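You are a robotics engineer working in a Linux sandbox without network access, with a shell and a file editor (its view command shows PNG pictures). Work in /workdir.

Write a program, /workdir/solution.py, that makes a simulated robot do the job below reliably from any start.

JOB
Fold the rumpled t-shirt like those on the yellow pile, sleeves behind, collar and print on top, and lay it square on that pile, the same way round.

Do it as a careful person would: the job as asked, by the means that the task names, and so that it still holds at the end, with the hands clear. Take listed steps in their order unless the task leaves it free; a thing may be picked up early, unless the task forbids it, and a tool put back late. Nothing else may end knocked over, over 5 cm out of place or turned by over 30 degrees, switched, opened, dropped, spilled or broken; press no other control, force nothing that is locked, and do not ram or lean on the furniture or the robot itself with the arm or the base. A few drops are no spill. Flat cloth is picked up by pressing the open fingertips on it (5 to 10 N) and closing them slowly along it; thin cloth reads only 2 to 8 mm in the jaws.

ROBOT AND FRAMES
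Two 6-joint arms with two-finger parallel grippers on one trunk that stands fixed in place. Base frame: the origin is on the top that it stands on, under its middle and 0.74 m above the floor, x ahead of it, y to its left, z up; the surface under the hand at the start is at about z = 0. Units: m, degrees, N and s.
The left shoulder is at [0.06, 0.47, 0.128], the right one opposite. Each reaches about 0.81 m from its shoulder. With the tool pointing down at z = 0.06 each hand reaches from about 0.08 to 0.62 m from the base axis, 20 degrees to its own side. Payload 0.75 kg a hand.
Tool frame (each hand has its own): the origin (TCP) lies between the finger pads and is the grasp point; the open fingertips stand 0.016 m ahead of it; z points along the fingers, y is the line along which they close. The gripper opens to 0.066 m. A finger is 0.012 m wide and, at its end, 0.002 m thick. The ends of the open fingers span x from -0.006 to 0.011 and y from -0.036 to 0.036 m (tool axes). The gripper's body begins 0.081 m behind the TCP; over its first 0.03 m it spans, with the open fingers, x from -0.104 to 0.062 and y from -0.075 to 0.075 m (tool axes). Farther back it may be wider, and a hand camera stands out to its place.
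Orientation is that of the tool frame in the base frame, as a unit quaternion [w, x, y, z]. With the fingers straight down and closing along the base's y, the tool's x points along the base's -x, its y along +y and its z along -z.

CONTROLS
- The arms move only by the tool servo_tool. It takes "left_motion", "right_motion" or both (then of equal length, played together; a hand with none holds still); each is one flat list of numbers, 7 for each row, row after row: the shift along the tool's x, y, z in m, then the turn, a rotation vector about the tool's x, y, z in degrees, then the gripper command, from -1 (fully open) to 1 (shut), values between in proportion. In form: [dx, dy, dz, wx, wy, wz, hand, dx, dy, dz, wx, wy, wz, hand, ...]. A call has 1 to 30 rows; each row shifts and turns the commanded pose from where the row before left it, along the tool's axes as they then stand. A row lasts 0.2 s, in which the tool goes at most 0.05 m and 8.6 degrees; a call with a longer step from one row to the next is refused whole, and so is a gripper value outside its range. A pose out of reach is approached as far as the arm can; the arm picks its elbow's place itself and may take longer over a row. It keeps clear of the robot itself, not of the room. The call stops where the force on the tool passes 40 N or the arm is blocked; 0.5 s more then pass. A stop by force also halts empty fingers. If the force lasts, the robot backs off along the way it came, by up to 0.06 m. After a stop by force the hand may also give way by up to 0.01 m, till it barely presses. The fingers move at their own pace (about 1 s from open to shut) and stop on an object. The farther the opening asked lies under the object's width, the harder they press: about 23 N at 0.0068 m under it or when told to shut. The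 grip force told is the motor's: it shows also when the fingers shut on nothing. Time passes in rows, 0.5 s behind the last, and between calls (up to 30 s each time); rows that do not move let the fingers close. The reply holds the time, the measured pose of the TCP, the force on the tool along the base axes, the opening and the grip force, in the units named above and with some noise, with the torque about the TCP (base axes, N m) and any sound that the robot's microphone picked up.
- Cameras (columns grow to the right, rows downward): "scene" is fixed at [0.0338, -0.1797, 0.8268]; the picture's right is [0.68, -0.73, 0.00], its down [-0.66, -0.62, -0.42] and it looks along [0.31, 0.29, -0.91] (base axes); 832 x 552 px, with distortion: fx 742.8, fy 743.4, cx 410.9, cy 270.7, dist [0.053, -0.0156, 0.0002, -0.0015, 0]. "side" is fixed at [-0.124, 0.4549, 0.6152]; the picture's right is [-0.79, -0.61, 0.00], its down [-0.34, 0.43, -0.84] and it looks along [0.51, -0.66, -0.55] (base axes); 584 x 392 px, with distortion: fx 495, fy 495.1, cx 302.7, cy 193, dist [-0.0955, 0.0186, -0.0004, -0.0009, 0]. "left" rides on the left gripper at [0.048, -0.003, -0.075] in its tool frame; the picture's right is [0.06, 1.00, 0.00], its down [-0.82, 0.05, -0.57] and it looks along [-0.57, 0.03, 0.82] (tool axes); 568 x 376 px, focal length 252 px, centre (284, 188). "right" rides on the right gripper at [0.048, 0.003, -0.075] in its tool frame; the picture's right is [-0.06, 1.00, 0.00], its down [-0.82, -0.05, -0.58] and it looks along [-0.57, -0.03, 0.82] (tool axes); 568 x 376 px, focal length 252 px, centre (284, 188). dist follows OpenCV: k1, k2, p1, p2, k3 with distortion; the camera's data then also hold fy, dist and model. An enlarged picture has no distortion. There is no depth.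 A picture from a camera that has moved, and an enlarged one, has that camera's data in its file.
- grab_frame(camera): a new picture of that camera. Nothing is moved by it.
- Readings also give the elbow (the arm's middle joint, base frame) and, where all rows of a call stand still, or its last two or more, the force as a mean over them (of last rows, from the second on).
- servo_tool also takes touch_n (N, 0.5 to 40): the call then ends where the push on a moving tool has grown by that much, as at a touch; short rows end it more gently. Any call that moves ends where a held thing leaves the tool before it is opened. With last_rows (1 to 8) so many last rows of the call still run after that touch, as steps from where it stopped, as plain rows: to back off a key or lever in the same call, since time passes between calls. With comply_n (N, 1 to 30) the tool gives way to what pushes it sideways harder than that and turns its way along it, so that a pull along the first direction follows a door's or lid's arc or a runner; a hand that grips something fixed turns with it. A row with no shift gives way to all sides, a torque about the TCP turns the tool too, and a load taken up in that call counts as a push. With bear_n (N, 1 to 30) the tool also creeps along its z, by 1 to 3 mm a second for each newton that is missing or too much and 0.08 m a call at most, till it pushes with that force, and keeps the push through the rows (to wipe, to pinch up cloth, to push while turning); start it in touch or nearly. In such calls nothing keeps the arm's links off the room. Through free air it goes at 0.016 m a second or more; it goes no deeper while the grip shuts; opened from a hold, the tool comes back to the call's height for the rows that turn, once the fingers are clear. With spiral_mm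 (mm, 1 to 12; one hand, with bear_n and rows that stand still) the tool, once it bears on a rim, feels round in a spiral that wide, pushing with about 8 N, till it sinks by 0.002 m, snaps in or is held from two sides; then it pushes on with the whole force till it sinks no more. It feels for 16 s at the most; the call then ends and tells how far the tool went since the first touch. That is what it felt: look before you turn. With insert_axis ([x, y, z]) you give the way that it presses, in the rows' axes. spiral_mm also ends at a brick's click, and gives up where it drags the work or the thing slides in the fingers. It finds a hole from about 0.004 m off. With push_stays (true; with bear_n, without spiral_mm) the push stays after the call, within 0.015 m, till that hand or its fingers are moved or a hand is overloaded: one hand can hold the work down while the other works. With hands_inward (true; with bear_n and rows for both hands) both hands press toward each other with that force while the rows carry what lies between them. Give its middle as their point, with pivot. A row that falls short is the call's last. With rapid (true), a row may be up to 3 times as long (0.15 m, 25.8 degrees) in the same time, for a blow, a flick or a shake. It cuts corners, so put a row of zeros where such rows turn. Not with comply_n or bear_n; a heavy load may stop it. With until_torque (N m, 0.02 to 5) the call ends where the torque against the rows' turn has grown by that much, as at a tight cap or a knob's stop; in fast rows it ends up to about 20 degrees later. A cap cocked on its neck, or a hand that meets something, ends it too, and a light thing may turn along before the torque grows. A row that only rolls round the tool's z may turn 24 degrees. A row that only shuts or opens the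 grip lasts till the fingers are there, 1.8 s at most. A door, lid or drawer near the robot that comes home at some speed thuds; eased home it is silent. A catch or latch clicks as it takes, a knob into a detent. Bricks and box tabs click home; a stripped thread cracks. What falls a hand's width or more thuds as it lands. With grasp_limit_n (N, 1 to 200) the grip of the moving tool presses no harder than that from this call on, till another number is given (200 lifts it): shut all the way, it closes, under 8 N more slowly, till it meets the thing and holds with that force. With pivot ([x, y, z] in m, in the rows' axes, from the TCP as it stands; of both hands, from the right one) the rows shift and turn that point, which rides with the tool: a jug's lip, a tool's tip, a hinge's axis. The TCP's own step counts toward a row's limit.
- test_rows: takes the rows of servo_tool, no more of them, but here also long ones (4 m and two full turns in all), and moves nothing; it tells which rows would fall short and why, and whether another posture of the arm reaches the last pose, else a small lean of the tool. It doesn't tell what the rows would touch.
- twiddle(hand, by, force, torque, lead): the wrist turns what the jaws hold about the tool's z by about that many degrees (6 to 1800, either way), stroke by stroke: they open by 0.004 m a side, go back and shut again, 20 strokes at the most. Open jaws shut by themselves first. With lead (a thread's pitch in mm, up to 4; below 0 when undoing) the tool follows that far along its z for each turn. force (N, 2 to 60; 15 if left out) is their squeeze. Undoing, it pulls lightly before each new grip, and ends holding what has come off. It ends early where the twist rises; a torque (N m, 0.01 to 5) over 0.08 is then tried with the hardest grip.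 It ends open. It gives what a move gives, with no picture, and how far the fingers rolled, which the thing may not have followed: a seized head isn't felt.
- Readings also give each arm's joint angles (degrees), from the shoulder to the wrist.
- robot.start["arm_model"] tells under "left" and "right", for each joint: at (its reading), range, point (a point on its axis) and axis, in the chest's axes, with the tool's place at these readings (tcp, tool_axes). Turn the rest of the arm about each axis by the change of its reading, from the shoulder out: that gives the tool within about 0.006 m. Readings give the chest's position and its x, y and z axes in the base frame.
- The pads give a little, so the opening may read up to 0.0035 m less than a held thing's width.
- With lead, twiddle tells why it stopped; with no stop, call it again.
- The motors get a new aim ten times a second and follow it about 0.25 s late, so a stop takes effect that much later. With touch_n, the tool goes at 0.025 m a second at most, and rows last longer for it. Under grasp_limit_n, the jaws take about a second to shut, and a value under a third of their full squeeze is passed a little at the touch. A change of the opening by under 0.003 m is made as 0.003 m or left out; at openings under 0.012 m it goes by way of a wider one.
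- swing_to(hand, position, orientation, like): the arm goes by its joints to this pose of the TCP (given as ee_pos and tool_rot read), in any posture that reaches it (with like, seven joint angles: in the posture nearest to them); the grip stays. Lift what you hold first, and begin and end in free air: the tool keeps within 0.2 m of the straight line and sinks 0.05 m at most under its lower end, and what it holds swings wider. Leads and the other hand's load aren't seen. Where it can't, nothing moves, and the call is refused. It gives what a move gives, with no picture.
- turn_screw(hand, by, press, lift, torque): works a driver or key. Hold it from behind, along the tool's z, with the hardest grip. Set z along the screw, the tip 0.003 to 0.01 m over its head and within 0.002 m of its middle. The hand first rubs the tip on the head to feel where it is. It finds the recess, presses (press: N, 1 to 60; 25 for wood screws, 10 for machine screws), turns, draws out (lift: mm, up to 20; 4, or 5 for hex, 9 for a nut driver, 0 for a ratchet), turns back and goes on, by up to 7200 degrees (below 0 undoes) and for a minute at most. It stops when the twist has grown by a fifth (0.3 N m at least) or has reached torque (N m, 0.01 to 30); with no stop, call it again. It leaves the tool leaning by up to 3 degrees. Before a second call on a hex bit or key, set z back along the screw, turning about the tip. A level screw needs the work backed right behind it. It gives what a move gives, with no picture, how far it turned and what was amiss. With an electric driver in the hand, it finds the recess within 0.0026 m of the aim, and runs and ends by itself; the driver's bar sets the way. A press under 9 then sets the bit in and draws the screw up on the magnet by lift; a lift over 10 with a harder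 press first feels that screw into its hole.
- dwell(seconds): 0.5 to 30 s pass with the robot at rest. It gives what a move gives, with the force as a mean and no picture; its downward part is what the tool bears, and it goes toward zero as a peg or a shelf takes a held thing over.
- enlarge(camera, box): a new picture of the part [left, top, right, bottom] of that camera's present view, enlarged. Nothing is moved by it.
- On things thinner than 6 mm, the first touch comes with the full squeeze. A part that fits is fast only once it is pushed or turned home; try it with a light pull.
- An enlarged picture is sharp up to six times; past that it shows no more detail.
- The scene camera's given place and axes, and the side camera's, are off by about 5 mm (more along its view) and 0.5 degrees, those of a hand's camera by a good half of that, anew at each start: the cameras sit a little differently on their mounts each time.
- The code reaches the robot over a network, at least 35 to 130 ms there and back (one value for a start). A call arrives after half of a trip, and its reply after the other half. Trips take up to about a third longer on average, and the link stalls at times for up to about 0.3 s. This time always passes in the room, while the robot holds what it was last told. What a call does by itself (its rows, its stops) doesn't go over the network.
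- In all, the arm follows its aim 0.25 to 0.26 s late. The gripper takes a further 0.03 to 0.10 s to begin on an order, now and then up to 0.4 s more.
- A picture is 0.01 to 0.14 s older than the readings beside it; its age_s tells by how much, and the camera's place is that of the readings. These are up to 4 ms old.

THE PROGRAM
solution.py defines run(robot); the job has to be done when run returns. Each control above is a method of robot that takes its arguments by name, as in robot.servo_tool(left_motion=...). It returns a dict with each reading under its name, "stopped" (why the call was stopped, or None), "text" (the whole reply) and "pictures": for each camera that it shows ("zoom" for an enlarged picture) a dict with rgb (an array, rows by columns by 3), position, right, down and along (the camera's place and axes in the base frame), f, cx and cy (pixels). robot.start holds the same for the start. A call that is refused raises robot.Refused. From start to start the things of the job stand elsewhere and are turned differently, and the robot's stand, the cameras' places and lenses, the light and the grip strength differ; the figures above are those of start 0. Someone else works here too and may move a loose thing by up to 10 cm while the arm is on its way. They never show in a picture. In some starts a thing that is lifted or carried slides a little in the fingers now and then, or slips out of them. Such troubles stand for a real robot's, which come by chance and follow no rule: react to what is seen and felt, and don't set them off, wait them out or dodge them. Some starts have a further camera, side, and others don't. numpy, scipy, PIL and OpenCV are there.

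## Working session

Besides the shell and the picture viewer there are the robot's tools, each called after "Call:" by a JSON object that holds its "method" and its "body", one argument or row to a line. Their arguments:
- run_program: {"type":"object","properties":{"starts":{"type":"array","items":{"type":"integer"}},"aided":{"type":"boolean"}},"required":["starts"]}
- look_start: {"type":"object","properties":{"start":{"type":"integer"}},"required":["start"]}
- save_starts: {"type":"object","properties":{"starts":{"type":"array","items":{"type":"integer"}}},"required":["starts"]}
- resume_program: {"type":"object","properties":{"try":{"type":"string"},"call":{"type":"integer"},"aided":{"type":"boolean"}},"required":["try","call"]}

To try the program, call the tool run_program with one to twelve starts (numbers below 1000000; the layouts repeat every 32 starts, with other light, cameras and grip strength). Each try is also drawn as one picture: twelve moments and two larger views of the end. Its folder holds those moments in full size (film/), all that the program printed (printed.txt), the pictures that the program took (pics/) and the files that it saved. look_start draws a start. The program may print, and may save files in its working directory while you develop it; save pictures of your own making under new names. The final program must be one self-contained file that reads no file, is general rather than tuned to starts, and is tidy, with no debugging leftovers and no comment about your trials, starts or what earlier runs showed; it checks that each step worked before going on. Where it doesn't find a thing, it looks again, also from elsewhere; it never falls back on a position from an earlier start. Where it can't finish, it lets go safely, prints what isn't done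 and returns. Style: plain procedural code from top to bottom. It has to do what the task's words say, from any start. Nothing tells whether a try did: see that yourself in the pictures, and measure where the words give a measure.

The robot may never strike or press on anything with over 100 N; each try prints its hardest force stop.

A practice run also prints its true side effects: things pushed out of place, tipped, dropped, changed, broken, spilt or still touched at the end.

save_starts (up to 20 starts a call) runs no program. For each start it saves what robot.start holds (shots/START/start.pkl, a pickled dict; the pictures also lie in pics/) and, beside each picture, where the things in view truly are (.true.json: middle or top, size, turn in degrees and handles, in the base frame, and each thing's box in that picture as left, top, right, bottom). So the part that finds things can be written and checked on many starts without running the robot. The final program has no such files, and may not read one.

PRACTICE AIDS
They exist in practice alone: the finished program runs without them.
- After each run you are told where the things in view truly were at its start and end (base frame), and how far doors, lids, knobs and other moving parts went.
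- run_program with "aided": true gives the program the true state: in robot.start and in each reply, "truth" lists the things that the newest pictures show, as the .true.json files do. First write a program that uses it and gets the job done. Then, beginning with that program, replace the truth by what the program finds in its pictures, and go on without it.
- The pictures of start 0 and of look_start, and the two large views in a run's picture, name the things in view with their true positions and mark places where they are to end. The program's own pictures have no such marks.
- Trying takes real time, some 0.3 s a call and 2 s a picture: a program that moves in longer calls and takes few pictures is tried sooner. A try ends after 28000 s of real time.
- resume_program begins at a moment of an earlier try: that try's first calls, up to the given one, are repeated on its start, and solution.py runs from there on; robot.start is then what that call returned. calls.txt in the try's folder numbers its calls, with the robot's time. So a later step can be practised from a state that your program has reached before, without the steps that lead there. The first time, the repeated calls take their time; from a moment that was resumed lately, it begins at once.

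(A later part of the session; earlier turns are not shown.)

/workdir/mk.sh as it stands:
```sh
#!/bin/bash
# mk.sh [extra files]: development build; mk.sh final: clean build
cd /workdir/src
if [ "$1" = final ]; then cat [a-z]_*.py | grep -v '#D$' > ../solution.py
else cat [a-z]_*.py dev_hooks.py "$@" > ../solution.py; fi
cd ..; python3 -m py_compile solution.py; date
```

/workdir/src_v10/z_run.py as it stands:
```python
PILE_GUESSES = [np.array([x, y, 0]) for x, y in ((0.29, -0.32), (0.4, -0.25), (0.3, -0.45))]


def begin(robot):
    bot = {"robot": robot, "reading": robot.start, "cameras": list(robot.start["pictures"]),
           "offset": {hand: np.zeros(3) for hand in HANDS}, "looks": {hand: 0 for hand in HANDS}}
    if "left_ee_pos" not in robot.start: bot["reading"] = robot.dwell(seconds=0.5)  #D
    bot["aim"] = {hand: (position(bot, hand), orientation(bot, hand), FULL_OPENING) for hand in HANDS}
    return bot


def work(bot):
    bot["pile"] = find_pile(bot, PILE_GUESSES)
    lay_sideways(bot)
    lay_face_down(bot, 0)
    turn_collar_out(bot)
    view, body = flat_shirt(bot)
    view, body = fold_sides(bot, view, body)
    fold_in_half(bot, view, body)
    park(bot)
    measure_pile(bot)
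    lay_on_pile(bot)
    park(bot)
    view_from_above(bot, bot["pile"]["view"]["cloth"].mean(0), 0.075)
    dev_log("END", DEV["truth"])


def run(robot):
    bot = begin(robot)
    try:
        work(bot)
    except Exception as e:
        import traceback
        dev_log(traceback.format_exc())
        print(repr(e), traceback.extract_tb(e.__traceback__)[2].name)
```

```bash
cd /workdir && cat src/d_fold.py src/e_lay.py src/z_run.py src/dev_hooks.py
```

```text
# ---------------------------------------------------------------- folding

def follow(body, old, new):
    """The body's frame moved along with the part of the outline that two maps share."""
    distance = ndimage.distance_transform_edt(~(new["mask"] ^ ndimage.binary_erosion(new["mask"])))
    nearness = np.pad(np.exp(-0.5 * (distance / 2) ** 2), 60).astype(np.float32)
    outline, best = outline_of(old) - body["hem"], (-1, None, None)
    for turn in sorted(np.arange(-20, 20.1, 1.0), key=abs):
        turned = Rotation.from_euler("z", turn, degrees=True).apply(outline) + body["hem"]
        cells = np.round((turned - new["points"][0, 0])[:, :2] / CELL).astype(int)
        corner = cells.min(0)
        stamp = np.zeros(np.ptp(cells, axis=0) + 1, np.float32)
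        stamp[tuple((cells - corner).T)] = 1 / len(cells)
        _, score, _, (column, row) = cv2.minMaxLoc(cv2.matchTemplate(nearness, stamp, cv2.TM_CCORR))
        if score > best[0] + 0.01:
            best = (score, turn, CELL * np.append(np.array([row, column]) - 60 - corner, 0))
    dev_log("follow", *best)  #D
    if best[0] < 0.25:
        raise Setback("the shirt has lost its shape")
    return {"hem": body["hem"] + best[2], "heading": body["heading"] + best[1]}


def side_grips(bot, hand, view, body):
    """Grips on what still sticks out on a hand's side: the hem's corner for that hand, the cuff for the other one."""
    sign, other = SIDE[hand], OTHER[hand]
    outward = body["heading"] + 90 * sign
    up, side = shirt_coordinates(body, view["cloth"])
    grips = {}
    if farthest(sign * side[up < 0.12]) > 0.12:
        level = up[np.argmax(sign * side - 1.5 * up)] + 0.012
        corner = on_shirt(body, level, sign * (farthest(sign * side[np.abs(up - level) < 0.004]) - 0.004))
        grips[hand] = (corner, level_tool(hand, corner, body["heading"] - 25 * sign))
    if farthest(sign * side[up > 0.2]) > 0.13:
        near = np.linalg.norm((view["cloth"] + bot["offset"][other] - SHOULDER[other])[:, :2], axis=1) < 0.715
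        cuff = tip(view["cloth"][near & (up > 0.19)], outward, 0.012) - 0.01 * unit(outward)
        grips[other] = (cuff, level_tool(other, cuff, outward + 180 + 10 * sign, 20))
    return grips


def fold_side(bot, hand, grips, body, place):
    """Draws the shirt by the grips to a place and folds the side next to a hand in over the back."""
    sign = SIDE[hand]
    lifts, draws, ends = {}, {}, {}
    for taker, (point, rotation) in grips.items():
        z, slack, fold = (0.045, 0.008, 0.093) if taker == hand else (0.11, 0.02, 0.105)
        up, side = shirt_coordinates(body, point)
        lifts[taker] = goal(at_height(on_shirt(body, up, side - sign * slack) + bot["offset"][taker], min(z, 0.06)))
        draws[taker] = goal(at_height(on_shirt(place, up, side - sign * slack) + bot["offset"][taker], z))
        if taker == hand:
            rotation = tool(place["heading"] - 25 * sign, 25, place["heading"] + 90 * sign)
        ends[taker] = (on_shirt(place, up, 2 * sign * fold - side), rotation)
    dev_log("side", hand, body, place, [shirt_coordinates(body, grips[h][0]) for h in grips])  #D
    fallback = {taker: point for taker, (point, _) in grips.items()}
    try:
        carry(bot, lifts, draws, stride=0.025)
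        fallback = {taker: point for taker, (point, _) in ends.items()}
        arch(bot, ends, 0.03)
        release(bot, ends, 0.022)
    except Setback as setback:
        print(f"Folding the side again: {setback}.")
        put_down(bot, fallback)


def fold_sides(bot, view, body):
    """Folds the right side in, with the shirt drawn over to where the right hand reaches the left cuff; then the left."""
    for hand, y in (("right", -0.012), ("left", bot["pile"]["middle"][1] + 0.305)):
        for _ in range(5):
            grips = side_grips(bot, hand, view, body)
            if not grips:
                break
            place = {"hem": np.array([0.535, y, 0.0]) - bot["offset"]["right"], "heading": 0.0}
            if len(grips) < 2 or (hand == "left" and on_shirt(body, 0.25, 0)[1] > place["hem"][1] - 0.015):
                place = body
            if pinch(bot, view, grips, 0.032):
                fold_side(bot, hand, grips, body, place)
            old, view = view, look(bot)
            body = follow(body, old, view)
            dev_log("body now", body)  #D
        else:
            if side_grips(bot, hand, view, body):
                raise Setback(f"its {hand} side could not be folded in")
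    up, side = shirt_coordinates(body, view["cloth"])  #D
    dev_log("strip", *[[side[np.abs(up - u) < 0.005].max(), side[np.abs(up - u) < 0.005].min()] for u in (0.02, 0.1, 0.2, 0.3)], up.min(), up.max())  #D
    return view, body


def strip_frame(view, body):
    """The frame of the shirt with its sides folded in, measured from the tips of its collar."""
    up, side = shirt_coordinates(body, view["cloth"])
    end = farthest(up[np.abs(side) < 0.08])
    stations = end - np.arange(0.04, 0.29, 0.01)
    slope, middle = np.subtract(edge_line(up, side, stations), edge_line(up, -side, stations)) / 2
    return {"hem": on_shirt(body, end, middle + slope * end), "heading": body["heading"] - np.degrees(np.arctan(slope))}


def lay_hem_on_shoulders(bot, body):
    """Draws the shirt straight by its hem and folds it over; on the way down it looks at the fold and sets it right."""
    draw = np.clip(0.575 - (body["hem"] + bot["offset"]["right"])[0], 0.01, 0.06)
    carry(bot, {hand: goal(at_height(bot["aim"][hand][0] + draw * unit(body["heading"]), 0.035)) for hand in HANDS},
          stride=0.02)
    strip = strip_frame(scan(bot, 0.012), body)
    span = (bot["aim"]["left"][0] - bot["offset"]["left"] - bot["aim"]["right"][0] + bot["offset"]["right"])[1] + 0.004
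    dev_log("half frame", strip, span)  #D

    def ends(short, slant):
        """Where the grips are with the hem so short of the collar's tips, allowing for a slant of the fold."""
        aims = {}
        for hand, lean in (("left", 24), ("right", 30)):  # the left forearm stands steeper here
            across = SIDE[hand] * span / 2
            end = on_shirt(strip, 2 * slant * across - short, across)
            rotation = level_tool(hand, end, strip["heading"] - 88 * SIDE[hand], lean)
            aims[hand] = (end, tilt(rotation, 28, strip["heading"]))
        return aims

    arch(bot, ends(0.08, 0), 0.085)
    up, side = shirt_coordinates(strip, scan(bot, 0.03)["cloth"])
    slant, fold = edge_line(side, -up, np.arange(-0.06, 0.061, 0.01))
    dev_log("half slant", np.degrees(slant), fold)  #D
    short = 0.03 + np.clip(2 * (FOLDED_LENGTH + 0.011 - fold), -0.035, 0.03)  # the fold moves half as far as the hem
    carry(bot, {hand: goal(at_height(end + bot["offset"][hand], 0.035), rotation)
                for hand, (end, rotation) in ends(short, np.clip(slant, -0.2, 0.2)).items()}, stride=0.02)
    release(bot, HANDS, 0.022)


def fold_in_half(bot, view, body):
    for attempt in range(5):
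        points = hem_points(view, body, 0.018, 0.007 + 0.002 * attempt)
        grips = {hand: (point, level_tool(hand, point, body["heading"] - 88 * SIDE[hand], 35))
                 for hand, point in points.items()}
        if pinch(bot, view, grips, 0.034, thickness=0.002):
            try:
                return lay_hem_on_shoulders(bot, body)
            except Setback as setback:
                print(f"Folding it in half again: {setback}.")
                put_down(bot, {hand: point + 0.03 * unit(body["heading"]) for hand, point in points.items()})
        old, view = view, look(bot)
        body = follow(body, old, view)
    raise Setback("its hem could not be folded up")


# ---------------------------------------------------------------- laying it on the pile

def hang(bot, heading, steps):
    """Raises the held fold by steps, each so far toward a bearing and to a height."""
    carry(bot, *[{hand: goal(at_height(bot["aim"][hand][0], z) + ahead * unit(heading)) for hand in HANDS}
                 for ahead, z in steps], stride=0.025)


def take_by_the_fold(bot):
    """Lifts the folded shirt by a deep bite at both ends of its fold, which keeps the sides folded in."""
    for _ in range(4):
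        view = look(bot, 0.012)
        box = rectangle(view["cloth"])
        dev_log("packet", box["heading"], box["length"], box["width"], area(view["mask"]) / box["length"] / box["width"])  #D
        dev_truth(bot, "packet")  #D
        if max(abs(box["length"] - FOLDED_LENGTH), abs(box["width"] - FOLDED_WIDTH)) > 0.07:
            raise Setback("it has come unfolded")
        way = -1 if shows_print(view) else 1  # face up, the fold is the near edge
        out = way * (view["cloth"] - box["middle"]) @ unit(box["heading"])
        side = (view["cloth"] - box["middle"]) @ unit(box["heading"] + 90)
        slope, end = edge_line(side, out, np.arange(-0.06, 0.061, 0.01))
        heading = box["heading"] - way * np.degrees(np.arctan(slope))
        inward = heading + 90 + 90 * way
        grips = {}
        for hand in HANDS:
            across = SIDE[hand] * (farthest(SIDE[hand] * side[np.abs(out - end + 0.025) < 0.012]) - 0.022)
            point = on_pile(box, way * (end + slope * across - 0.022), across)
            grips[hand] = (point, tilt(level_tool(hand, point, heading - 90 * SIDE[hand], 32), 28, inward))
        if pinch(bot, view, grips, 0.062, clearance=0.055, thickness=0.0055):
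            hang(bot, inward, ((0.005, 0.07), (0.05, 0.14), (0.09, 0.19), (0.07, 0.29)))
            return {"span": np.linalg.norm(grips["left"][0] - grips["right"][0]) + 0.006,
                    "length": box["length"], "twist": 0.0}
    raise Setback("the folded shirt could not be pinched")


def draped(place, load, hanging, skew):
    """Where the two grips are while so much of the folded shirt still hangs over its place.

    With a skew it rises along a slanted line, which brings both grips toward the left arm.
    The load's twist makes up for one side hanging shorter than the other.
    """
    drop, ahead = load["length"] - 0.013, unit(place["heading"] + skew)
    foot = on_pile(place, min(hanging, drop) - drop + 0.018 + FOLDED_LENGTH / 2, 0, place["top"] + 0.005)
    line = unit(place["heading"] + 90 + skew)
    rise, slope = (np.radians(np.interp(hanging, (LAST_HANG, 0.1, drop), degrees))
                   for degrees in ((55, 72, 90), (10, 60, 90)))
    upward, along = (np.sin(angle) * UP - np.cos(angle) * ahead for angle in (rise, slope))
    sine, cosine = np.sin(np.radians(skew)), np.cos(np.radians(skew))
    middle = foot + hanging * (sine * line + cosine * upward)
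    half = load["span"] / 2 * (cosine * line - sine * upward - load["twist"] * along)
    return {"left": middle + half, "right": middle - half}


def track(bot, grips, heading, stride):
    """Carries the cloth to the grips, aiming ahead by as much as the hands now trail."""
    station = {}
    for hand, point in grips.items():
        aim = point - np.clip(position(bot, hand) - bot["aim"][hand][0], -0.025, 0.025)
        reach = aim - SHOULDER[hand]
        aim = SHOULDER[hand] + reach * min(FULL_REACH / np.linalg.norm(reach), 1)
        station[hand] = goal(aim, laying_tool(hand, aim, heading))
    carry(bot, station, stride=stride)


def drape(bot, place, load, offsets):
    """Lets the hanging shirt down on a place, from its far edge toward the robot, and draws it taut."""
    drop = load["length"] - 0.013
    last = draped(place, load, LAST_HANG, 0)["left"] + offsets["left"]
    short = max(np.linalg.norm(last - SHOULDER["left"]) - FULL_REACH, 0) * 1.05 * unit(90)
    for hanging in (drop + 0.04, drop + 0.02, *np.linspace(drop, LAST_HANG, 6)):
        for skew in np.arange(0, 30, 0.5):
            grips = {hand: point + short + offsets[hand] for hand, point in draped(place, load, hanging, skew).items()}
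            if np.linalg.norm(grips["left"] - SHOULDER["left"]) < FULL_REACH:
                break
        track(bot, grips, place["heading"] + skew, 0.02)
    track(bot, {hand: point - 0.01 * unit(place["heading"]) - 0.003 * UP for hand, point in grips.items()},
          place["heading"], 0.01)
    dev_rep(bot, "laid")  #D


def find_collar(ahead, left):
    """How far ahead the collar's two tips lie, and how far to the left the notch between them."""
    stations = np.arange(-0.11, 0.111, CELL)
    edge = np.array([ahead[np.abs(left - station) < CELL].max(initial=ahead.max() - 0.06) for station in stations])
    peaks, half = ndimage.maximum_filter1d(edge, 7), int(COLLAR_WIDTH / 2 / CELL)
    tips = (peaks[:-2 * half] + peaks[2 * half:]) / 2
    best = np.argmax(tips - 0.6 * ndimage.uniform_filter1d(edge, 15)[half:-half])
    return tips[best], stations[half + best]


def rehearse(bot, load):
    """Drapes the shirt on the bare table and lifts it again; returns how far ahead and left of its aim the collar fell."""
    place = {"middle": np.array([0.3, 0.0, 0.0]), "heading": 0.0, "top": 0.0}
    drape(bot, place, load, bot["offset"])
    dev_scene(bot, "trial")  #D
    ahead, left = find_collar(*(scan(bot, 0.012)["cloth"] - place["middle"]).T[:2])
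    dev_log("trial miss", ahead - load["length"] / 2, left)  #D
    hang(bot, 0, ((0.02, 0.08), (0.06, 0.15), (0.09, 0.2), (0.07, 0.29)))
    return np.clip([ahead - load["length"] / 2, left], -0.04, 0.04)


def lay_on_pile(bot):
    """Lifts the folded shirt by its fold and drapes it onto the pile from the far edge, print up."""
    pile = bot["pile"]
    corner = (on_pile(pile, -FOLDED_LENGTH / 2, -FOLDED_WIDTH / 2) - SHOULDER["right"]) * [1, 1, 0]
    clear = np.clip(0.135 - np.linalg.norm(corner), 0, 0.012) * unit(bearing(corner))  # of the right arm's foot
    for _ in range(3):
        load = take_by_the_fold(bot)
        try:
            ahead, left = rehearse(bot, load)
            load["twist"] = 0.75 * left / (load["length"] - 0.04)
            place = {**pile, "middle": on_pile(pile, -0.6 * ahead, 0) + clear}
            drape(bot, place, load, {"left": pile["apart"], "right": np.zeros(3)})
            break
        except Setback as setback:
            print(f"Taking the folded shirt again: {setback}.")
            if any(holds(bot, hand) and position(bot, hand)[1] < -0.15 for hand in HANDS):
                with suppress(Setback):
                    move(bot, lifted(bot, 0.27))
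            put_down(bot, {hand: np.array([0.25, 0.065 * SIDE[hand], 0.0]) for hand in HANDS})
    else:
        raise Setback("it could not be carried to the pile")
    move(bot, {hand: goal(opening=0.025) for hand in HANDS},
         {hand: goal(bot["aim"][hand][0] - 0.02 * unit(pile["heading"])) for hand in HANDS}, stride=0.012)
    release(bot, HANDS)


def check_pile(bot):
    """Looks down on the pile as before and checks that it shows a print and has not grown wider."""
    before = bot["pile"]["from above"]
    park(bot)
    view = view_from_above(bot, before["seen from"], PILE_TOP + 0.01)
    if view is None:
        raise Setback("no print shows on top of the pile")
    offsets = view["cloth"] - before["middle"]
    beyond = max(np.abs(offsets @ unit(before["heading"])).max() - before["length"] / 2,
                 np.abs(offsets @ unit(before["heading"] + 90)).max() - before["width"] / 2)
    dev_log("beyond", beyond)  #D
    if beyond > 0.035:
        raise Setback(f"the shirt reaches about {100 * beyond:.0f} cm beyond the pile's edge")


# ---------------------------------------------------------------- the job

def run(robot):
    bot = {"robot": robot, "reading": robot.start, "cameras": list(robot.start["pictures"]),
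           "offset": {hand: np.zeros(3) for hand in HANDS}, "looks": {hand: 0 for hand in HANDS}}
    if "left_ee_pos" not in robot.start: bot["reading"] = robot.dwell(seconds=0.5)  #D
    bot["aim"] = {hand: (position(bot, hand), orientation(bot, hand), FULL_OPENING) for hand in HANDS}
    if "work" in globals(): return dev_work(bot)  #D
    undone = "The shirt is not folded"
    try:
        bot["pile"] = find_pile(bot, PILE_LOOKOUTS)
        view, body = spread(bot)
        view, body = fold_sides(bot, view, body)
        fold_in_half(bot, view, body)
        undone = "The shirt is not on the pile"
        measure_pile(bot)
        dev_before(bot)  #D
        lay_on_pile(bot)
        undone = "The shirt does not lie square on the pile"
        check_pile(bot)
        print("The folded shirt lies on the yellow pile.")
        dev_end(bot)  #D
    except (Setback, robot.Refused) as setback:
        print(f"{undone}: {setback}.")
        bot["reading"] = robot.dwell(seconds=0.5)
        bot["aim"] = {hand: (position(bot, hand), orientation(bot, hand), bot["aim"][hand][2]) for hand in HANDS}
        put_down(bot)
    with suppress(Setback):
        move(bot, lifted(bot, 0.26))
        park(bot)


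# ======== development hooks
import pickle
DEV = {"n": 0, "k": 0, "truth": None}
def dev_fmt(v):
    if isinstance(v, np.ndarray): return str(np.round(v, 4).tolist())
    if isinstance(v, (float, np.floating)): return f"{v:.4f}"
    if isinstance(v, dict): return "{" + " ".join(f"{k}={dev_fmt(x)}" for k, x in v.items() if k not in ("view", "camera")) + "}"
    if isinstance(v, (list, tuple)): return "[" + " ".join(dev_fmt(x) for x in v) + "]"
    return str(v)
def dev_log(*a):
    with open("log.txt", "a") as f: print(f"#{DEV['n']}", *[dev_fmt(x) for x in a], file=f)
def dev_call(bot, reply):
    DEV["n"] += 1
    if DEV["n"] > 520: raise SystemError("watchdog")
    t = [t for t in reply.get("truth") or [] if t["name"] == "yellow t-shirt"]
    if t: DEV["truth"] = t[0]; DEV["reply"] = reply
    head = reply["text"].split("clock")[0].strip()
    if "left_ee_pos" in reply and (head or reply["stopped"]): dev_log("NOTE", reply["stopped"], head[:300].replace("\n", " | "))
def dev_rep(bot, tag):
    r = bot["reading"]
    dev_log(tag, f"t={r['clock']}", *[f"{h[0]}: p={r[h+'_ee_pos']} e={dev_fmt(position(bot,h)-bot['aim'][h][0])} F={r[h+'_wrist_force']} gap={r[h+'_finger_gap']};" for h in HANDS])
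def dev_pinch(bot, pts):
    r = bot["reading"]
    dev_log("pinch", f"t={r['clock']}", *[f"{h[0]}: p={r[h+'_ee_pos']} miss={dev_fmt((position(bot,h)-p)[:2])} Fz={r[h+'_wrist_force'][2]} gap={r[h+'_finger_gap']};" for h, p in pts.items()])
def dev_image(bot, tag, im):
    DEV["k"] += 1
    cv2.imwrite(f"d{DEV['k']:02d}_{DEV['n']:03d}_{tag}.png", np.ascontiguousarray(np.clip(im, 0, 255).astype(np.uint8)[::-1, ::-1, ::-1]))
def dev_draw(view, pts=()):
    im = view["colours"].copy()
    im[view["mask"] ^ ndimage.binary_erosion(view["mask"])] = (255, 0, 255)
    for p in pts:
        i, j = np.round((p[:2] - view["points"][0, 0, :2]) / CELL).astype(int)
        cv2.circle(im, (int(j), int(i)), 2, (255, 0, 0), -1)
    return im[:, 100:]
def dev_view(bot, view):
    t = DEV["truth"]
    dev_log("look", f"t={bot['reading']['clock']}", "err", bot["offset"], *(["own", t["own_corners"], "neck", t["neck"], t["lies_open"], t["top_z"]] if t else []))
    dev_image(bot, "look", dev_draw(view))
    with open(f"state_{DEV['n']:03d}.pkl", "wb") as f:
        pickle.dump({k: ({a: b for a, b in v.items() if a != "view"} if k == "pile" else v) for k, v in bot.items() if k not in ("robot", "reading")}, f)
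def dev_marks(bot, view, pts): dev_image(bot, "marks", dev_draw(view, pts))
def dev_match(bot, hand, colours, inside, mapped, best, score, shift, point, expected):
    im = colours * (0.4 + 0.6 * inside[..., None]); n = im.shape[0]
    m = mapped[best[0]:best[0] + n, best[1]:best[1] + n]
    im[m ^ ndimage.binary_erosion(m, border_value=1)] = (255, 0, 255)
    cv2.circle(im, (int(n // 2 + shift[1] / CELL), int(n // 2 + shift[0] / CELL)), 1, (255, 0, 0), -1)
    dev_log("match", hand, point[:2], "shift", shift, "total", shift + expected[:2], "score", float(score))
    dev_image(bot, "match_" + hand[0], cv2.resize(im, (240, 240), interpolation=cv2.INTER_NEAREST))

STARTS={0: [0.034, -0.18, 0.827], 1: [0.118, -0.062, 0.84], 2: [0.09, -0.075, 1.126], 3: [0.082, 0.245, 0.841], 4: [0.123, 0.183, 0.867], 5: [0.023, 0.111, 0.885], 6: [0.121, -0.018, 0.852], 7: [0.036, -0.157, 1.06], 8: [0.265, 0.063, 0.86], 9: [0.027, -0.13, 0.803], 10: [0.07, -0.081, 0.821], 11: [0.191, 0.188, 0.916], 12: [-0.026, 0.156, 0.808], 13: [0.123, -0.011, 0.881], 14: [0.07, 0.204, 0.866], 15: [0.106, 0.035, 0.858], 16: [0.05, 0.151, 0.876], 17: [0.118, 0.139, 0.867], 18: [0.091, 0.147, 0.911], 19: [0.142, -0.205, 1.075], 20: [0.078, 0.196, 0.859], 21: [0.088, 0.053, 0.837], 22: [0.054, 0.066, 1.064], 23: [0.079, -0.069, 0.842], 24: [0.094, -0.123, 1.034], 25: [0.111, 0.05, 0.882], 26: [0.006, 0.14, 0.844], 27: [0.087, -0.006, 1.071], 28: [0.046, 0.017, 0.844], 29: [-0.013, 0.004, 1.085], 30: [0.018, 0.079, 0.856], 31: [0.102, 0.166, 0.868]}
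def dev_start(bot):
    if "START" in globals(): return START
    p = np.array(bot['robot'].start['pictures']['scene']['position'])
    return min(STARTS, key=lambda k: np.linalg.norm(p - STARTS[k]))

def dev_shot(bot, tag):
    cam = picture(bot, "side" if "side" in bot["cameras"] and tag != "hung" else "scene")
    p = project(cam, (position(bot, "left") + position(bot, "right")) / 2 - [0.03, 0, 0.05]).astype(int)
    r = 170 if cam["rgb"].shape[1] > 700 else 110
    im = np.pad(cam["rgb"], ((400, 400), (400, 400), (0, 0)))[p[1] + 400 - r:p[1] + 400 + r, p[0] + 400 - r:p[0] + 400 + r]
    if im.size: dev_image(bot, tag, im[::-1, ::-1])
    dev_truth(bot, tag)

def dev_elbow(step):
    for hand, (point, rotation, _) in step.items():
        w = point - WRIST_TO_TCP * rotation.apply(UP) - SHOULDER[hand]
        d = np.linalg.norm(w)
        s = np.arcsin(w[2] / d) + np.arccos(min(d / (2 * ARM_LINK), 1))
        e = SHOULDER[hand] + ARM_LINK * (np.cos(s) * unit(bearing(w)) + np.sin(s) * UP)
        if hand == "left" and e[1] > max(0.5, DEV.get("elbow", 0) + 0.005):
            DEV["elbow"] = e[1]; dev_log("ELBOW", e, point)

def dev_top(bot, level):
    p = DEV.setdefault("spot", bot["pile"]["middle"].copy())
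    pose = at_height(p - [0.045, 0, 0], 0.30)
    move(bot, {"right": goal(pose + [0.03, 0.03, 0.03], tool(0, 26, 180), FULL_OPENING)}, {"right": goal(pose)}, stride=0.048)
    reply = bot["robot"].grab_frame(camera="right"); dev_call(bot, reply); cam = reply["pictures"]["right"]
    x, y = np.meshgrid(np.arange(-0.16, 0.16, 0.001), np.arange(-0.15, 0.15, 0.001), indexing="ij")
    colours, _ = top_view(cam, np.stack([x + p[0], y + p[1], np.full_like(x, level)], -1))
    top = [t for t in reply.get("truth") or [] if t["name"] == "folded yellow t-shirt" and t["centre"][2] > 0.045]
    return colours, top
def dev_before(bot):
    colours, top = dev_top(bot, 0.058)
    DEV["outline"] = patches(cloth_in(colours))[0]
    if top and not "true pile" in DEV: DEV["true pile"] = np.array(top[0]["centre"])
def dev_side(bot, tag="fromleft"):
    p = bot["pile"]["middle"]
    spot = np.array([p[0], p[1] + 0.2, 0.14])
    move(bot, {"right": goal(spot + [0, 0, 0.12], tool(-90, 30, -90), FULL_OPENING)}, {"right": goal(spot, tool(-90, 45, -90))}, stride=0.048)
    cam = picture(bot, "right")
    dev_image(bot, tag, cam["rgb"][75:235, 150:420, :])
    move(bot, {"right": goal(spot + [0, 0, 0.12], tool(-45, 20, -90))}, stride=0.048)
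def dev_end(bot, tag="END"):
    move(bot, {"left": goal(np.array([0.33, 0.3, 0.26]), tool(), FULL_OPENING), "right": goal(at_height(bot["aim"]["right"][0], 0.3))}, stride=0.048)
    colours, _ = dev_top(bot, 0.08)
    if "outline" in DEV: colours[DEV["outline"] ^ ndimage.binary_erosion(DEV["outline"])] = (255, 0, 255)
    dev_image(bot, "top", colours)
    if "true pile" in DEV:
        t = DEV["truth"]; rel = lambda p: np.round(1000 * (np.array(p)[..., :2] - DEV["true pile"][:2])).astype(int).tolist()
        dev_log(tag, "top", t["top_z"], "neck", rel(t["neck"]), "hem", rel(t["own_corners"][:2]), "cuffs", rel(t["own_corners"][2:]), "mid", rel(t["centre"]), "corners", rel(t["corners"]))
    dev_side(bot)

def dev_truth(bot, tag):
    t = DEV["truth"]
    if t: dev_log(tag, "hem", np.array(t["own_corners"][:2]), "cuffs", np.array(t["own_corners"][2:]), "neck", np.array(t["neck"]), "top", t["top_z"], "corners", np.array(t["corners"])[:, :2])
def dev_resume(bot, run):
    import glob
    d = f"/workdir/runs/{run}_start{dev_start(bot)}"
    calls = [l.split() for l in open(d + "/calls.txt") if l[0].isdigit()]
    fs = {int(f[-7:-4]): f for f in glob.glob(d + "/state_*.pkl")}
    n = min((c for c in calls if int(c[0]) in fs), key=lambda c: abs(float(c[1]) - bot["reading"]["clock"]))[0]
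    bot.update(pickle.load(open(fs[int(n)], "rb")))
    dev_log("resumed", n)
    fine = [l for l in open(d + "/log.txt") if "pile fine" in l]
    if fine and "apart" not in bot["pile"]: bot["pile"]["apart"] = np.array(eval(fine[-1][fine[-1].rindex("["):]))

def dev_close(bot, tag, point, size=0.2, names=("scene", "side")):
    for name in names:
        if name not in bot["cameras"]: continue
        cam = bot["robot"].start["pictures"].get(name) or DEV.setdefault(name, None) or picture(bot, name)
        DEV[name] = cam
        p = project(cam, np.array(point)); r = size * cam["f"] / np.linalg.norm(np.array(point) - cam["position"])
        h, w = cam["rgb"].shape[:2]
        box = [int(max(p[0] - r, 0)), int(max(p[1] - r, 0)), int(min(p[0] + r, w)), int(min(p[1] + r, h))]
        if box[2] - box[0] < 20 or box[3] - box[1] < 20: continue
        reply = bot["robot"].enlarge(camera=name, box=box); dev_call(bot, reply)
        dev_image(bot, tag, reply["pictures"]["zoom"]["rgb"][::-1, ::-1])
    dev_truth(bot, tag)
def dev_load(bot, path):
    bot.update(pickle.load(open("/workdir/runs/" + path, "rb")))
def dev_variant():
    import os
    lines = open("/workdir/variants.txt").read().split("\n")
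    open("/workdir/variants.txt", "w").write("\n".join(lines[1:]))
    globals().update(eval("dict(" + lines[0] + ")")); dev_log("VARIANT", lines[0]); print(lines[0])
def dev_mid(bot): return (position(bot, "left") + position(bot, "right")) / 2

def dev_stop(bot, reply, row):
    dev_log("STOP", reply["stopped"], re.findall(r"(?:left|right) hand[^|\n]{0,90}", reply["text"]),
            *[f"{h[0]}: p={reply[h+'_ee_pos']} aim={dev_fmt(row[h][0])} F={reply[h+'_wrist_force']} j={reply[h+'_joint angles']}" for h in row])

SHOTS = False
def dev_pile_shot(bot, tag):
    if SHOTS: dev_close(bot, tag, at_height(bot["pile"]["middle"], 0.08), 0.16, ("side",) if "side" in bot["cameras"] and dev_start(bot) not in (2,) else ("scene",))


def dev_scene(bot, tag):
    if not SHOTS and tag != "trial": return
    cam = picture(bot, "scene")
    x, y = np.meshgrid(np.arange(0.12, 0.64, 0.0013), np.arange(-0.16, 0.16, 0.0013), indexing="ij")
    dev_image(bot, "sc_" + tag, top_view(cam, np.stack([x, y, np.full_like(x, 0.02)], -1) - bot["offset"]["right"])[0])
    if not DEV["truth"]: return
    t = DEV["truth"]; mm = lambda p: np.round(1000 * np.array(p)).astype(int).tolist()
    dev_log("half", tag, "hem", mm(t["own_corners"][:2]), "neck", mm(t["neck"]), "hands", [mm(position(bot, h)) for h in HANDS], [bot["reading"][h + "_finger_gap"] for h in HANDS])
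def dev_body(bot, run):
    l = [l for l in open(f"/workdir/runs/{run}_start{dev_start(bot)}/log.txt") if "body now" in l][-1]
    return {"hem": np.array(eval(re.search(r"hem=(\[.*?\])", l)[1])), **{k: float(re.search(k + r"=([-\d.]+)", l)[1]) for k in ("heading", "width", "length")}}
def dev_work(bot):
    import traceback
    try: work(bot)
    except Exception as e: dev_log(traceback.format_exc()); print(repr(e))
```

```bash
cd /workdir && ./mk.sh && cat fin.py lg.sh sc.py multi.py
```

```text
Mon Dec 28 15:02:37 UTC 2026
#!/usr/bin/env python3
# fin.py run height [starts]: per try the looks from the flat shirt on, and the end pictures
import sys,glob,re,cv2,numpy as np
run=sys.argv[1]; H=int(sys.argv[2])
if run=='last': run=sorted(glob.glob('runs/*'))[-1].split('/')[1][:3]
ds=sorted([d for r in run.split(',') for d in glob.glob(f'runs/{r}_*')],key=lambda d:int(d.split('start')[1]))
if sys.argv[3:]: ds=[d for d in ds if d.split('start')[1] in sys.argv[3:]]
rows=[]
for d in ds:
    fs=sorted(glob.glob(d+'/d*.png'),key=lambda f:int(f.split('/')[-1][1:].split('_')[0])); looks=[f for f in fs if 'look' in f]
    ends=[f for f in fs if 'fromleft' in f]
    if ends: ends=[f for f in fs if 'trial' in f]+[f for f in fs if '_top' in f]+ends
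    ims=[]
    for f in (looks[3:] or looks)[-9:]+ends:
        im=cv2.imread(f)
        if 'look' in f: im=im[25:275,110:290] if ims else im[25:275,55:305]
        if 'above' in f: im=im[30:190,30:190]
        if 'trial' in f: im=im[130:370]
        if '_top' in f: im=im[25:295,15:285]
        im=cv2.resize(im,(int(im.shape[1]*H/im.shape[0]),H),interpolation=cv2.INTER_AREA if H<im.shape[0] else cv2.INTER_CUBIC)
        cv2.putText(im,d.split('start')[1]+':'+f.split('_')[-2],(2,12),0,.45,(255,255,255),1);ims.append(im)
    if not ims: continue
    r=np.hstack(ims)
    if rows and rows[-1].shape[1]+r.shape[1]<1900: rows[-1]=np.hstack([rows[-1],r])
    else: rows.append(r)
w=max(r.shape[1] for r in rows)
cv2.imwrite('v/a.png',np.vstack([np.pad(r,((0,2),(0,w-r.shape[1]),(0,0))) for r in rows]))
#!/bin/bash
# lg.sh n regex [starts]: the logs of the last n runs
n=$1; pat=$2; shift; shift
for r in $(ls runs | cut -c1-3 | uniq | tail -$n); do for d in $(ls -d runs/${r}_* | sort -t t -k3 -n); do
if [ -n "$1" ] && ! echo " $* " | grep -q " ${d##*start} "; then continue; fi
echo "== $d"; grep STOP $d/log.txt | head -3 | cut -c1-420; sed -E 's/e=\[[^]]*\] //g' $d/log.txt | grep -v STOP | grep -E "$pat" | cut -c1-270 | head -40; done; done; date
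#!/usr/bin/env python3
# sc.py run n_last scale [starts]: top views of the last n scene pictures of each try
import sys,glob,json,cv2,numpy as np
from PIL import Image
exec(open('src/a_base.py').read())
run=sys.argv[1]; a,b=[int(x) if x else None for x in sys.argv[2].split(':')]; res=float(sys.argv[3])/1000
if run=='last': run=sorted(glob.glob('runs/*'))[-1].split('/')[1][:3]
ds=sorted([d for r in run.split(',') for d in glob.glob(f'runs/{r}_*')],key=lambda d:int(d.split('start')[1]))
if sys.argv[4:]: ds=[d for d in ds if d.split('start')[1] in sys.argv[4:]]
rows=[]
for d in ds:
    ims=[]
    for f in sorted(glob.glob(d+'/pics/*_scene.png'))[a:b]:
        cam=json.load(open(f[:-3]+'json')); cam['rgb']=np.array(Image.open(f).convert('RGB'))
        x,y=np.meshgrid(np.arange(0.15,0.6,res),np.arange(-0.16,0.16,res),indexing='ij')
        px=project(cam,np.stack([x,y,np.full_like(x,0.015)],-1))
        im=cv2.remap(cam['rgb'],px[...,0],px[...,1],cv2.INTER_CUBIC)[::-1,::-1,::-1].copy()
        cv2.putText(im,d.split('start')[1]+':'+f.split('/')[-1][:3],(2,12),0,.45,(255,255,255),1);ims.append(im)
    if not ims: continue
    r=np.hstack(ims)
    if rows and rows[-1].shape[1]+r.shape[1]<1950: rows[-1]=np.hstack([rows[-1],r])
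    else: rows.append(r)
w=max(r.shape[1] for r in rows)
cv2.imwrite('v/a.png',np.vstack([np.pad(r,((0,2),(0,w-r.shape[1]),(0,0))) for r in rows]))
#!/usr/bin/env python3
# multi.py run,run,.. regex height: one row per try
import sys,glob,re,cv2,numpy as np
cv2.imwrite("v/a.png",np.zeros((20,20,3),np.uint8))
pat,H=sys.argv[2],int(sys.argv[3])
runs=sys.argv[1].split(',')
if runs[0].startswith('last'): runs=sorted({d.split('/')[1][:3] for d in glob.glob('runs/*')})[-int(runs[0][4:] or 1):]
rows=[]
for d in [d for r in runs for d in sorted(glob.glob(f'runs/{r}_*'),key=lambda d:int(d.split('start')[1]))]:
    if sys.argv[4:] and d.split('start')[1] not in sys.argv[4:]: continue
    ims=[]
    for f in sorted(glob.glob(d+'/d*.png')):
        if not re.search(pat,f.split('/')[-1]): continue
        im=cv2.imread(f)
        if re.search('look|marks',f): im=im[25:275,60:300]
        if 'above' in f: im=im[30:190,30:190]
        im=cv2.resize(im,(int(im.shape[1]*H/im.shape[0]),H),interpolation=cv2.INTER_AREA if H<im.shape[0] else cv2.INTER_CUBIC)
        cv2.putText(im,d.split('/')[1].replace('_start','/')+':'+f.split('/')[-1][4:-4],(2,12),0,.42,(255,255,255),1);ims.append(im)
    if rows and sum(i.shape[1] for i in rows[-1]+ims)>1900 or not rows: rows.append([])
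    for im in ims:
        if sum(i.shape[1] for i in rows[-1])+im.shape[1]>1900: rows.append([])
        rows[-1].append(im)
rows=[np.hstack(r) for r in rows if r];w=max(r.shape[1] for r in rows)
cv2.imwrite('v/a.png',np.vstack([np.pad(r,((0,2),(0,w-r.shape[1]),(0,0))) for r in rows]))
```

Call:
{"method": "run_program", "body": {
  "starts": [8,22,7],
  "aided": true
}}

```text
start 8: the program ran to its end; ended at 421 s after 261 calls; force stops 0; side effects: none; picture: runs/088_start8/film.png
truly, at the start (base frame, m): yellow t-shirt middle [0.334, 0.12, 0.023], its own corners (two of the hem, then the upper outer ends) [[0.42, 0.151, 0.002], [0.343, 0.2, 0.015], [0.268, 0.201, 0.011], [0.382, 0.024, 0.001]], the middle of its top edge [0.224, 0.14, 0.015], 24% lying open; folded yellow t-shirt middle [0.303, -0.315, 0.051], turned -90.0 degrees; folded white t-shirt middle [0.323, 0.507, 0.071], turned -91.0 degrees; folded white t-shirt middle [0.324, 0.504, 0.05], turned -90.0 degrees; folded yellow t-shirt middle [0.303, -0.321, 0.03], turned -89.0 degrees; folded white t-shirt middle [0.322, 0.499, 0.03], turned -89.0 degrees; folded yellow t-shirt middle [0.308, -0.316, 0.01], turned -91.0 degrees; folded white t-shirt middle [0.328, 0.505, 0.01], turned -91.0 degrees
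truly, at the end (base frame, m): yellow t-shirt middle [0.349, 0.086, 0.004], its own corners (two of the hem, then the upper outer ends) [[0.547, 0.216, 0.014], [0.537, -0.054, 0.007], [0.241, -0.121, 0.005], [0.24, 0.245, 0.001]], the middle of its top edge [0.175, 0.088, 0.002], 93% lying open; folded white t-shirt middle [0.323, 0.507, 0.071], turned -91.0 degrees; folded white t-shirt middle [0.324, 0.504, 0.05], turned -90.0 degrees; folded yellow t-shirt middle [0.303, -0.315, 0.051], turned -90.0 degrees; folded white t-shirt middle [0.322, 0.499, 0.03], turned -89.0 degrees; folded yellow t-shirt middle [0.303, -0.321, 0.03], turned -89.0 degrees; folded white t-shirt middle [0.328, 0.505, 0.01], turned -91.0 degrees; folded yellow t-shirt middle [0.308, -0.316, 0.01], turned -91.0 degrees; caddy cross wall middle [0.455, -0.713, 0.037], turned 0.0 degrees; marker plate middle [0.335, -0.74, 0.008], turned -90.0 degrees; caddy cross wall middle [0.455, -0.751, 0.037], turned 0.0 degrees; pink memo block middle [0.245, -0.78, 0.039], turned -90.0 degrees; cross wall holder middle [0.455, -0.77, 0.008], turned -90.0 degrees
Spreading the shirt again: the shirt does not lie flat.
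The shirt is not folded: a move ended early (out of reach).

start 22: the program ran to its end; ended at 103 s after 59 calls; force stops 0; side effects: none; picture: runs/088_start22/film.png
truly, at the start (base frame, m): yellow t-shirt middle [0.291, 0.158, 0.023], its own corners (two of the hem, then the upper outer ends) [[0.364, 0.212, 0.002], [0.276, 0.238, 0.015], [0.204, 0.217, 0.011], [0.364, 0.079, 0.001]], the middle of its top edge [0.179, 0.146, 0.015], 24% lying open; caddy cross wall middle [0.405, -0.663, 0.037], turned 0.0 degrees; caddy cross wall middle [0.405, -0.701, 0.037], turned 0.0 degrees; folded yellow t-shirt middle [0.253, -0.265, 0.051], turned -90.0 degrees; folded yellow t-shirt middle [0.253, -0.271, 0.03], turned -89.0 degrees; folded yellow t-shirt middle [0.258, -0.266, 0.01], turned -91.0 degrees; marker plate middle [0.285, -0.69, 0.008], turned -90.0 degrees; cross wall holder middle [0.405, -0.72, 0.008], turned -90.0 degrees; folded white t-shirt middle [0.273, 0.557, 0.071], turned -91.0 degrees; folded white t-shirt middle [0.274, 0.554, 0.05], turned -90.0 degrees; folded white t-shirt middle [0.272, 0.549, 0.03], turned -89.0 degrees; folded white t-shirt middle [0.278, 0.555, 0.01], turned -91.0 degrees
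truly, at the end (base frame, m): yellow t-shirt middle [0.335, 0.074, 0.003], its own corners (two of the hem, then the upper outer ends) [[0.533, 0.204, 0.006], [0.532, -0.07, 0.008], [0.244, -0.145, 0.008], [0.243, 0.29, 0.013]], the middle of its top edge [0.164, 0.069, 0.002], 95% lying open; folded white t-shirt middle [0.273, 0.557, 0.071], turned -91.0 degrees; folded white t-shirt middle [0.274, 0.554, 0.05], turned -90.0 degrees; folded white t-shirt middle [0.272, 0.549, 0.03], turned -89.0 degrees; folded yellow t-shirt middle [0.253, -0.265, 0.051], turned -90.0 degrees; folded yellow t-shirt middle [0.253, -0.271, 0.03], turned -89.0 degrees; folded white t-shirt middle [0.278, 0.555, 0.01], turned -91.0 degrees; folded yellow t-shirt middle [0.258, -0.266, 0.01], turned -91.0 degrees; caddy cross wall middle [0.405, -0.663, 0.037], turned 0.0 degrees; caddy cross wall middle [0.405, -0.701, 0.037], turned 0.0 degrees; marker plate middle [0.285, -0.69, 0.008], turned -90.0 degrees; cross wall holder middle [0.405, -0.72, 0.008], turned -90.0 degrees
The shirt is not folded: a move ended early (out of reach).

start 7: the program ran to its end; ended at 114 s after 67 calls; force stops 0; side effects: none; picture: runs/088_start7/film.png
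truly, at the start (base frame, m): yellow t-shirt middle [0.313, 0.035, 0.023], its own corners (two of the hem, then the upper outer ends) [[0.403, 0.046, 0.002], [0.339, 0.111, 0.015], [0.266, 0.128, 0.011], [0.338, -0.07, 0.001]], the middle of its top edge [0.21, 0.079, 0.015], 24% lying open; folded white t-shirt middle [0.273, 0.507, 0.071], turned -91.0 degrees; folded yellow t-shirt middle [0.253, -0.315, 0.051], turned -90.0 degrees; folded white t-shirt middle [0.274, 0.504, 0.05], turned -90.0 degrees; folded yellow t-shirt middle [0.253, -0.321, 0.03], turned -89.0 degrees; folded white t-shirt middle [0.272, 0.499, 0.03], turned -89.0 degrees; folded yellow t-shirt middle [0.258, -0.316, 0.01], turned -91.0 degrees; caddy cross wall middle [0.405, -0.713, 0.037], turned 0.0 degrees; folded white t-shirt middle [0.278, 0.505, 0.01], turned -91.0 degrees; caddy cross wall middle [0.405, -0.751, 0.037], turned 0.0 degrees; marker plate middle [0.285, -0.74, 0.008], turned -90.0 degrees; cross wall holder middle [0.405, -0.77, 0.008], turned -90.0 degrees; pink memo block middle [0.195, -0.78, 0.039], turned -90.0 degrees
truly, at the end (base frame, m): yellow t-shirt middle [0.346, 0.088, 0.004], its own corners (two of the hem, then the upper outer ends) [[0.546, 0.227, 0.002], [0.526, -0.051, 0.013], [0.249, -0.132, 0.009], [0.259, 0.307, 0.003]], the middle of its top edge [0.181, 0.09, 0.002], 95% lying open; folded white t-shirt middle [0.273, 0.507, 0.071], turned -91.0 degrees; folded white t-shirt middle [0.274, 0.504, 0.05], turned -90.0 degrees; folded white t-shirt middle [0.272, 0.499, 0.03], turned -89.0 degrees; folded yellow t-shirt middle [0.253, -0.315, 0.051], turned -90.0 degrees; folded white t-shirt middle [0.278, 0.505, 0.01], turned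 -91.0 degrees; folded yellow t-shirt middle [0.253, -0.321, 0.03], turned -89.0 degrees; folded yellow t-shirt middle [0.258, -0.316, 0.01], turned -91.0 degrees; caddy cross wall middle [0.405, -0.713, 0.037], turned 0.0 degrees; caddy cross wall middle [0.405, -0.751, 0.037], turned 0.0 degrees; marker plate middle [0.285, -0.74, 0.008], turned -90.0 degrees; cross wall holder middle [0.405, -0.77, 0.008], turned -90.0 degrees; pink memo block middle [0.195, -0.78, 0.039], turned -90.0 degrees
Spreading the shirt again: a move ended early (out of reach).
The shirt is not folded: a move ended early (out of reach).
```

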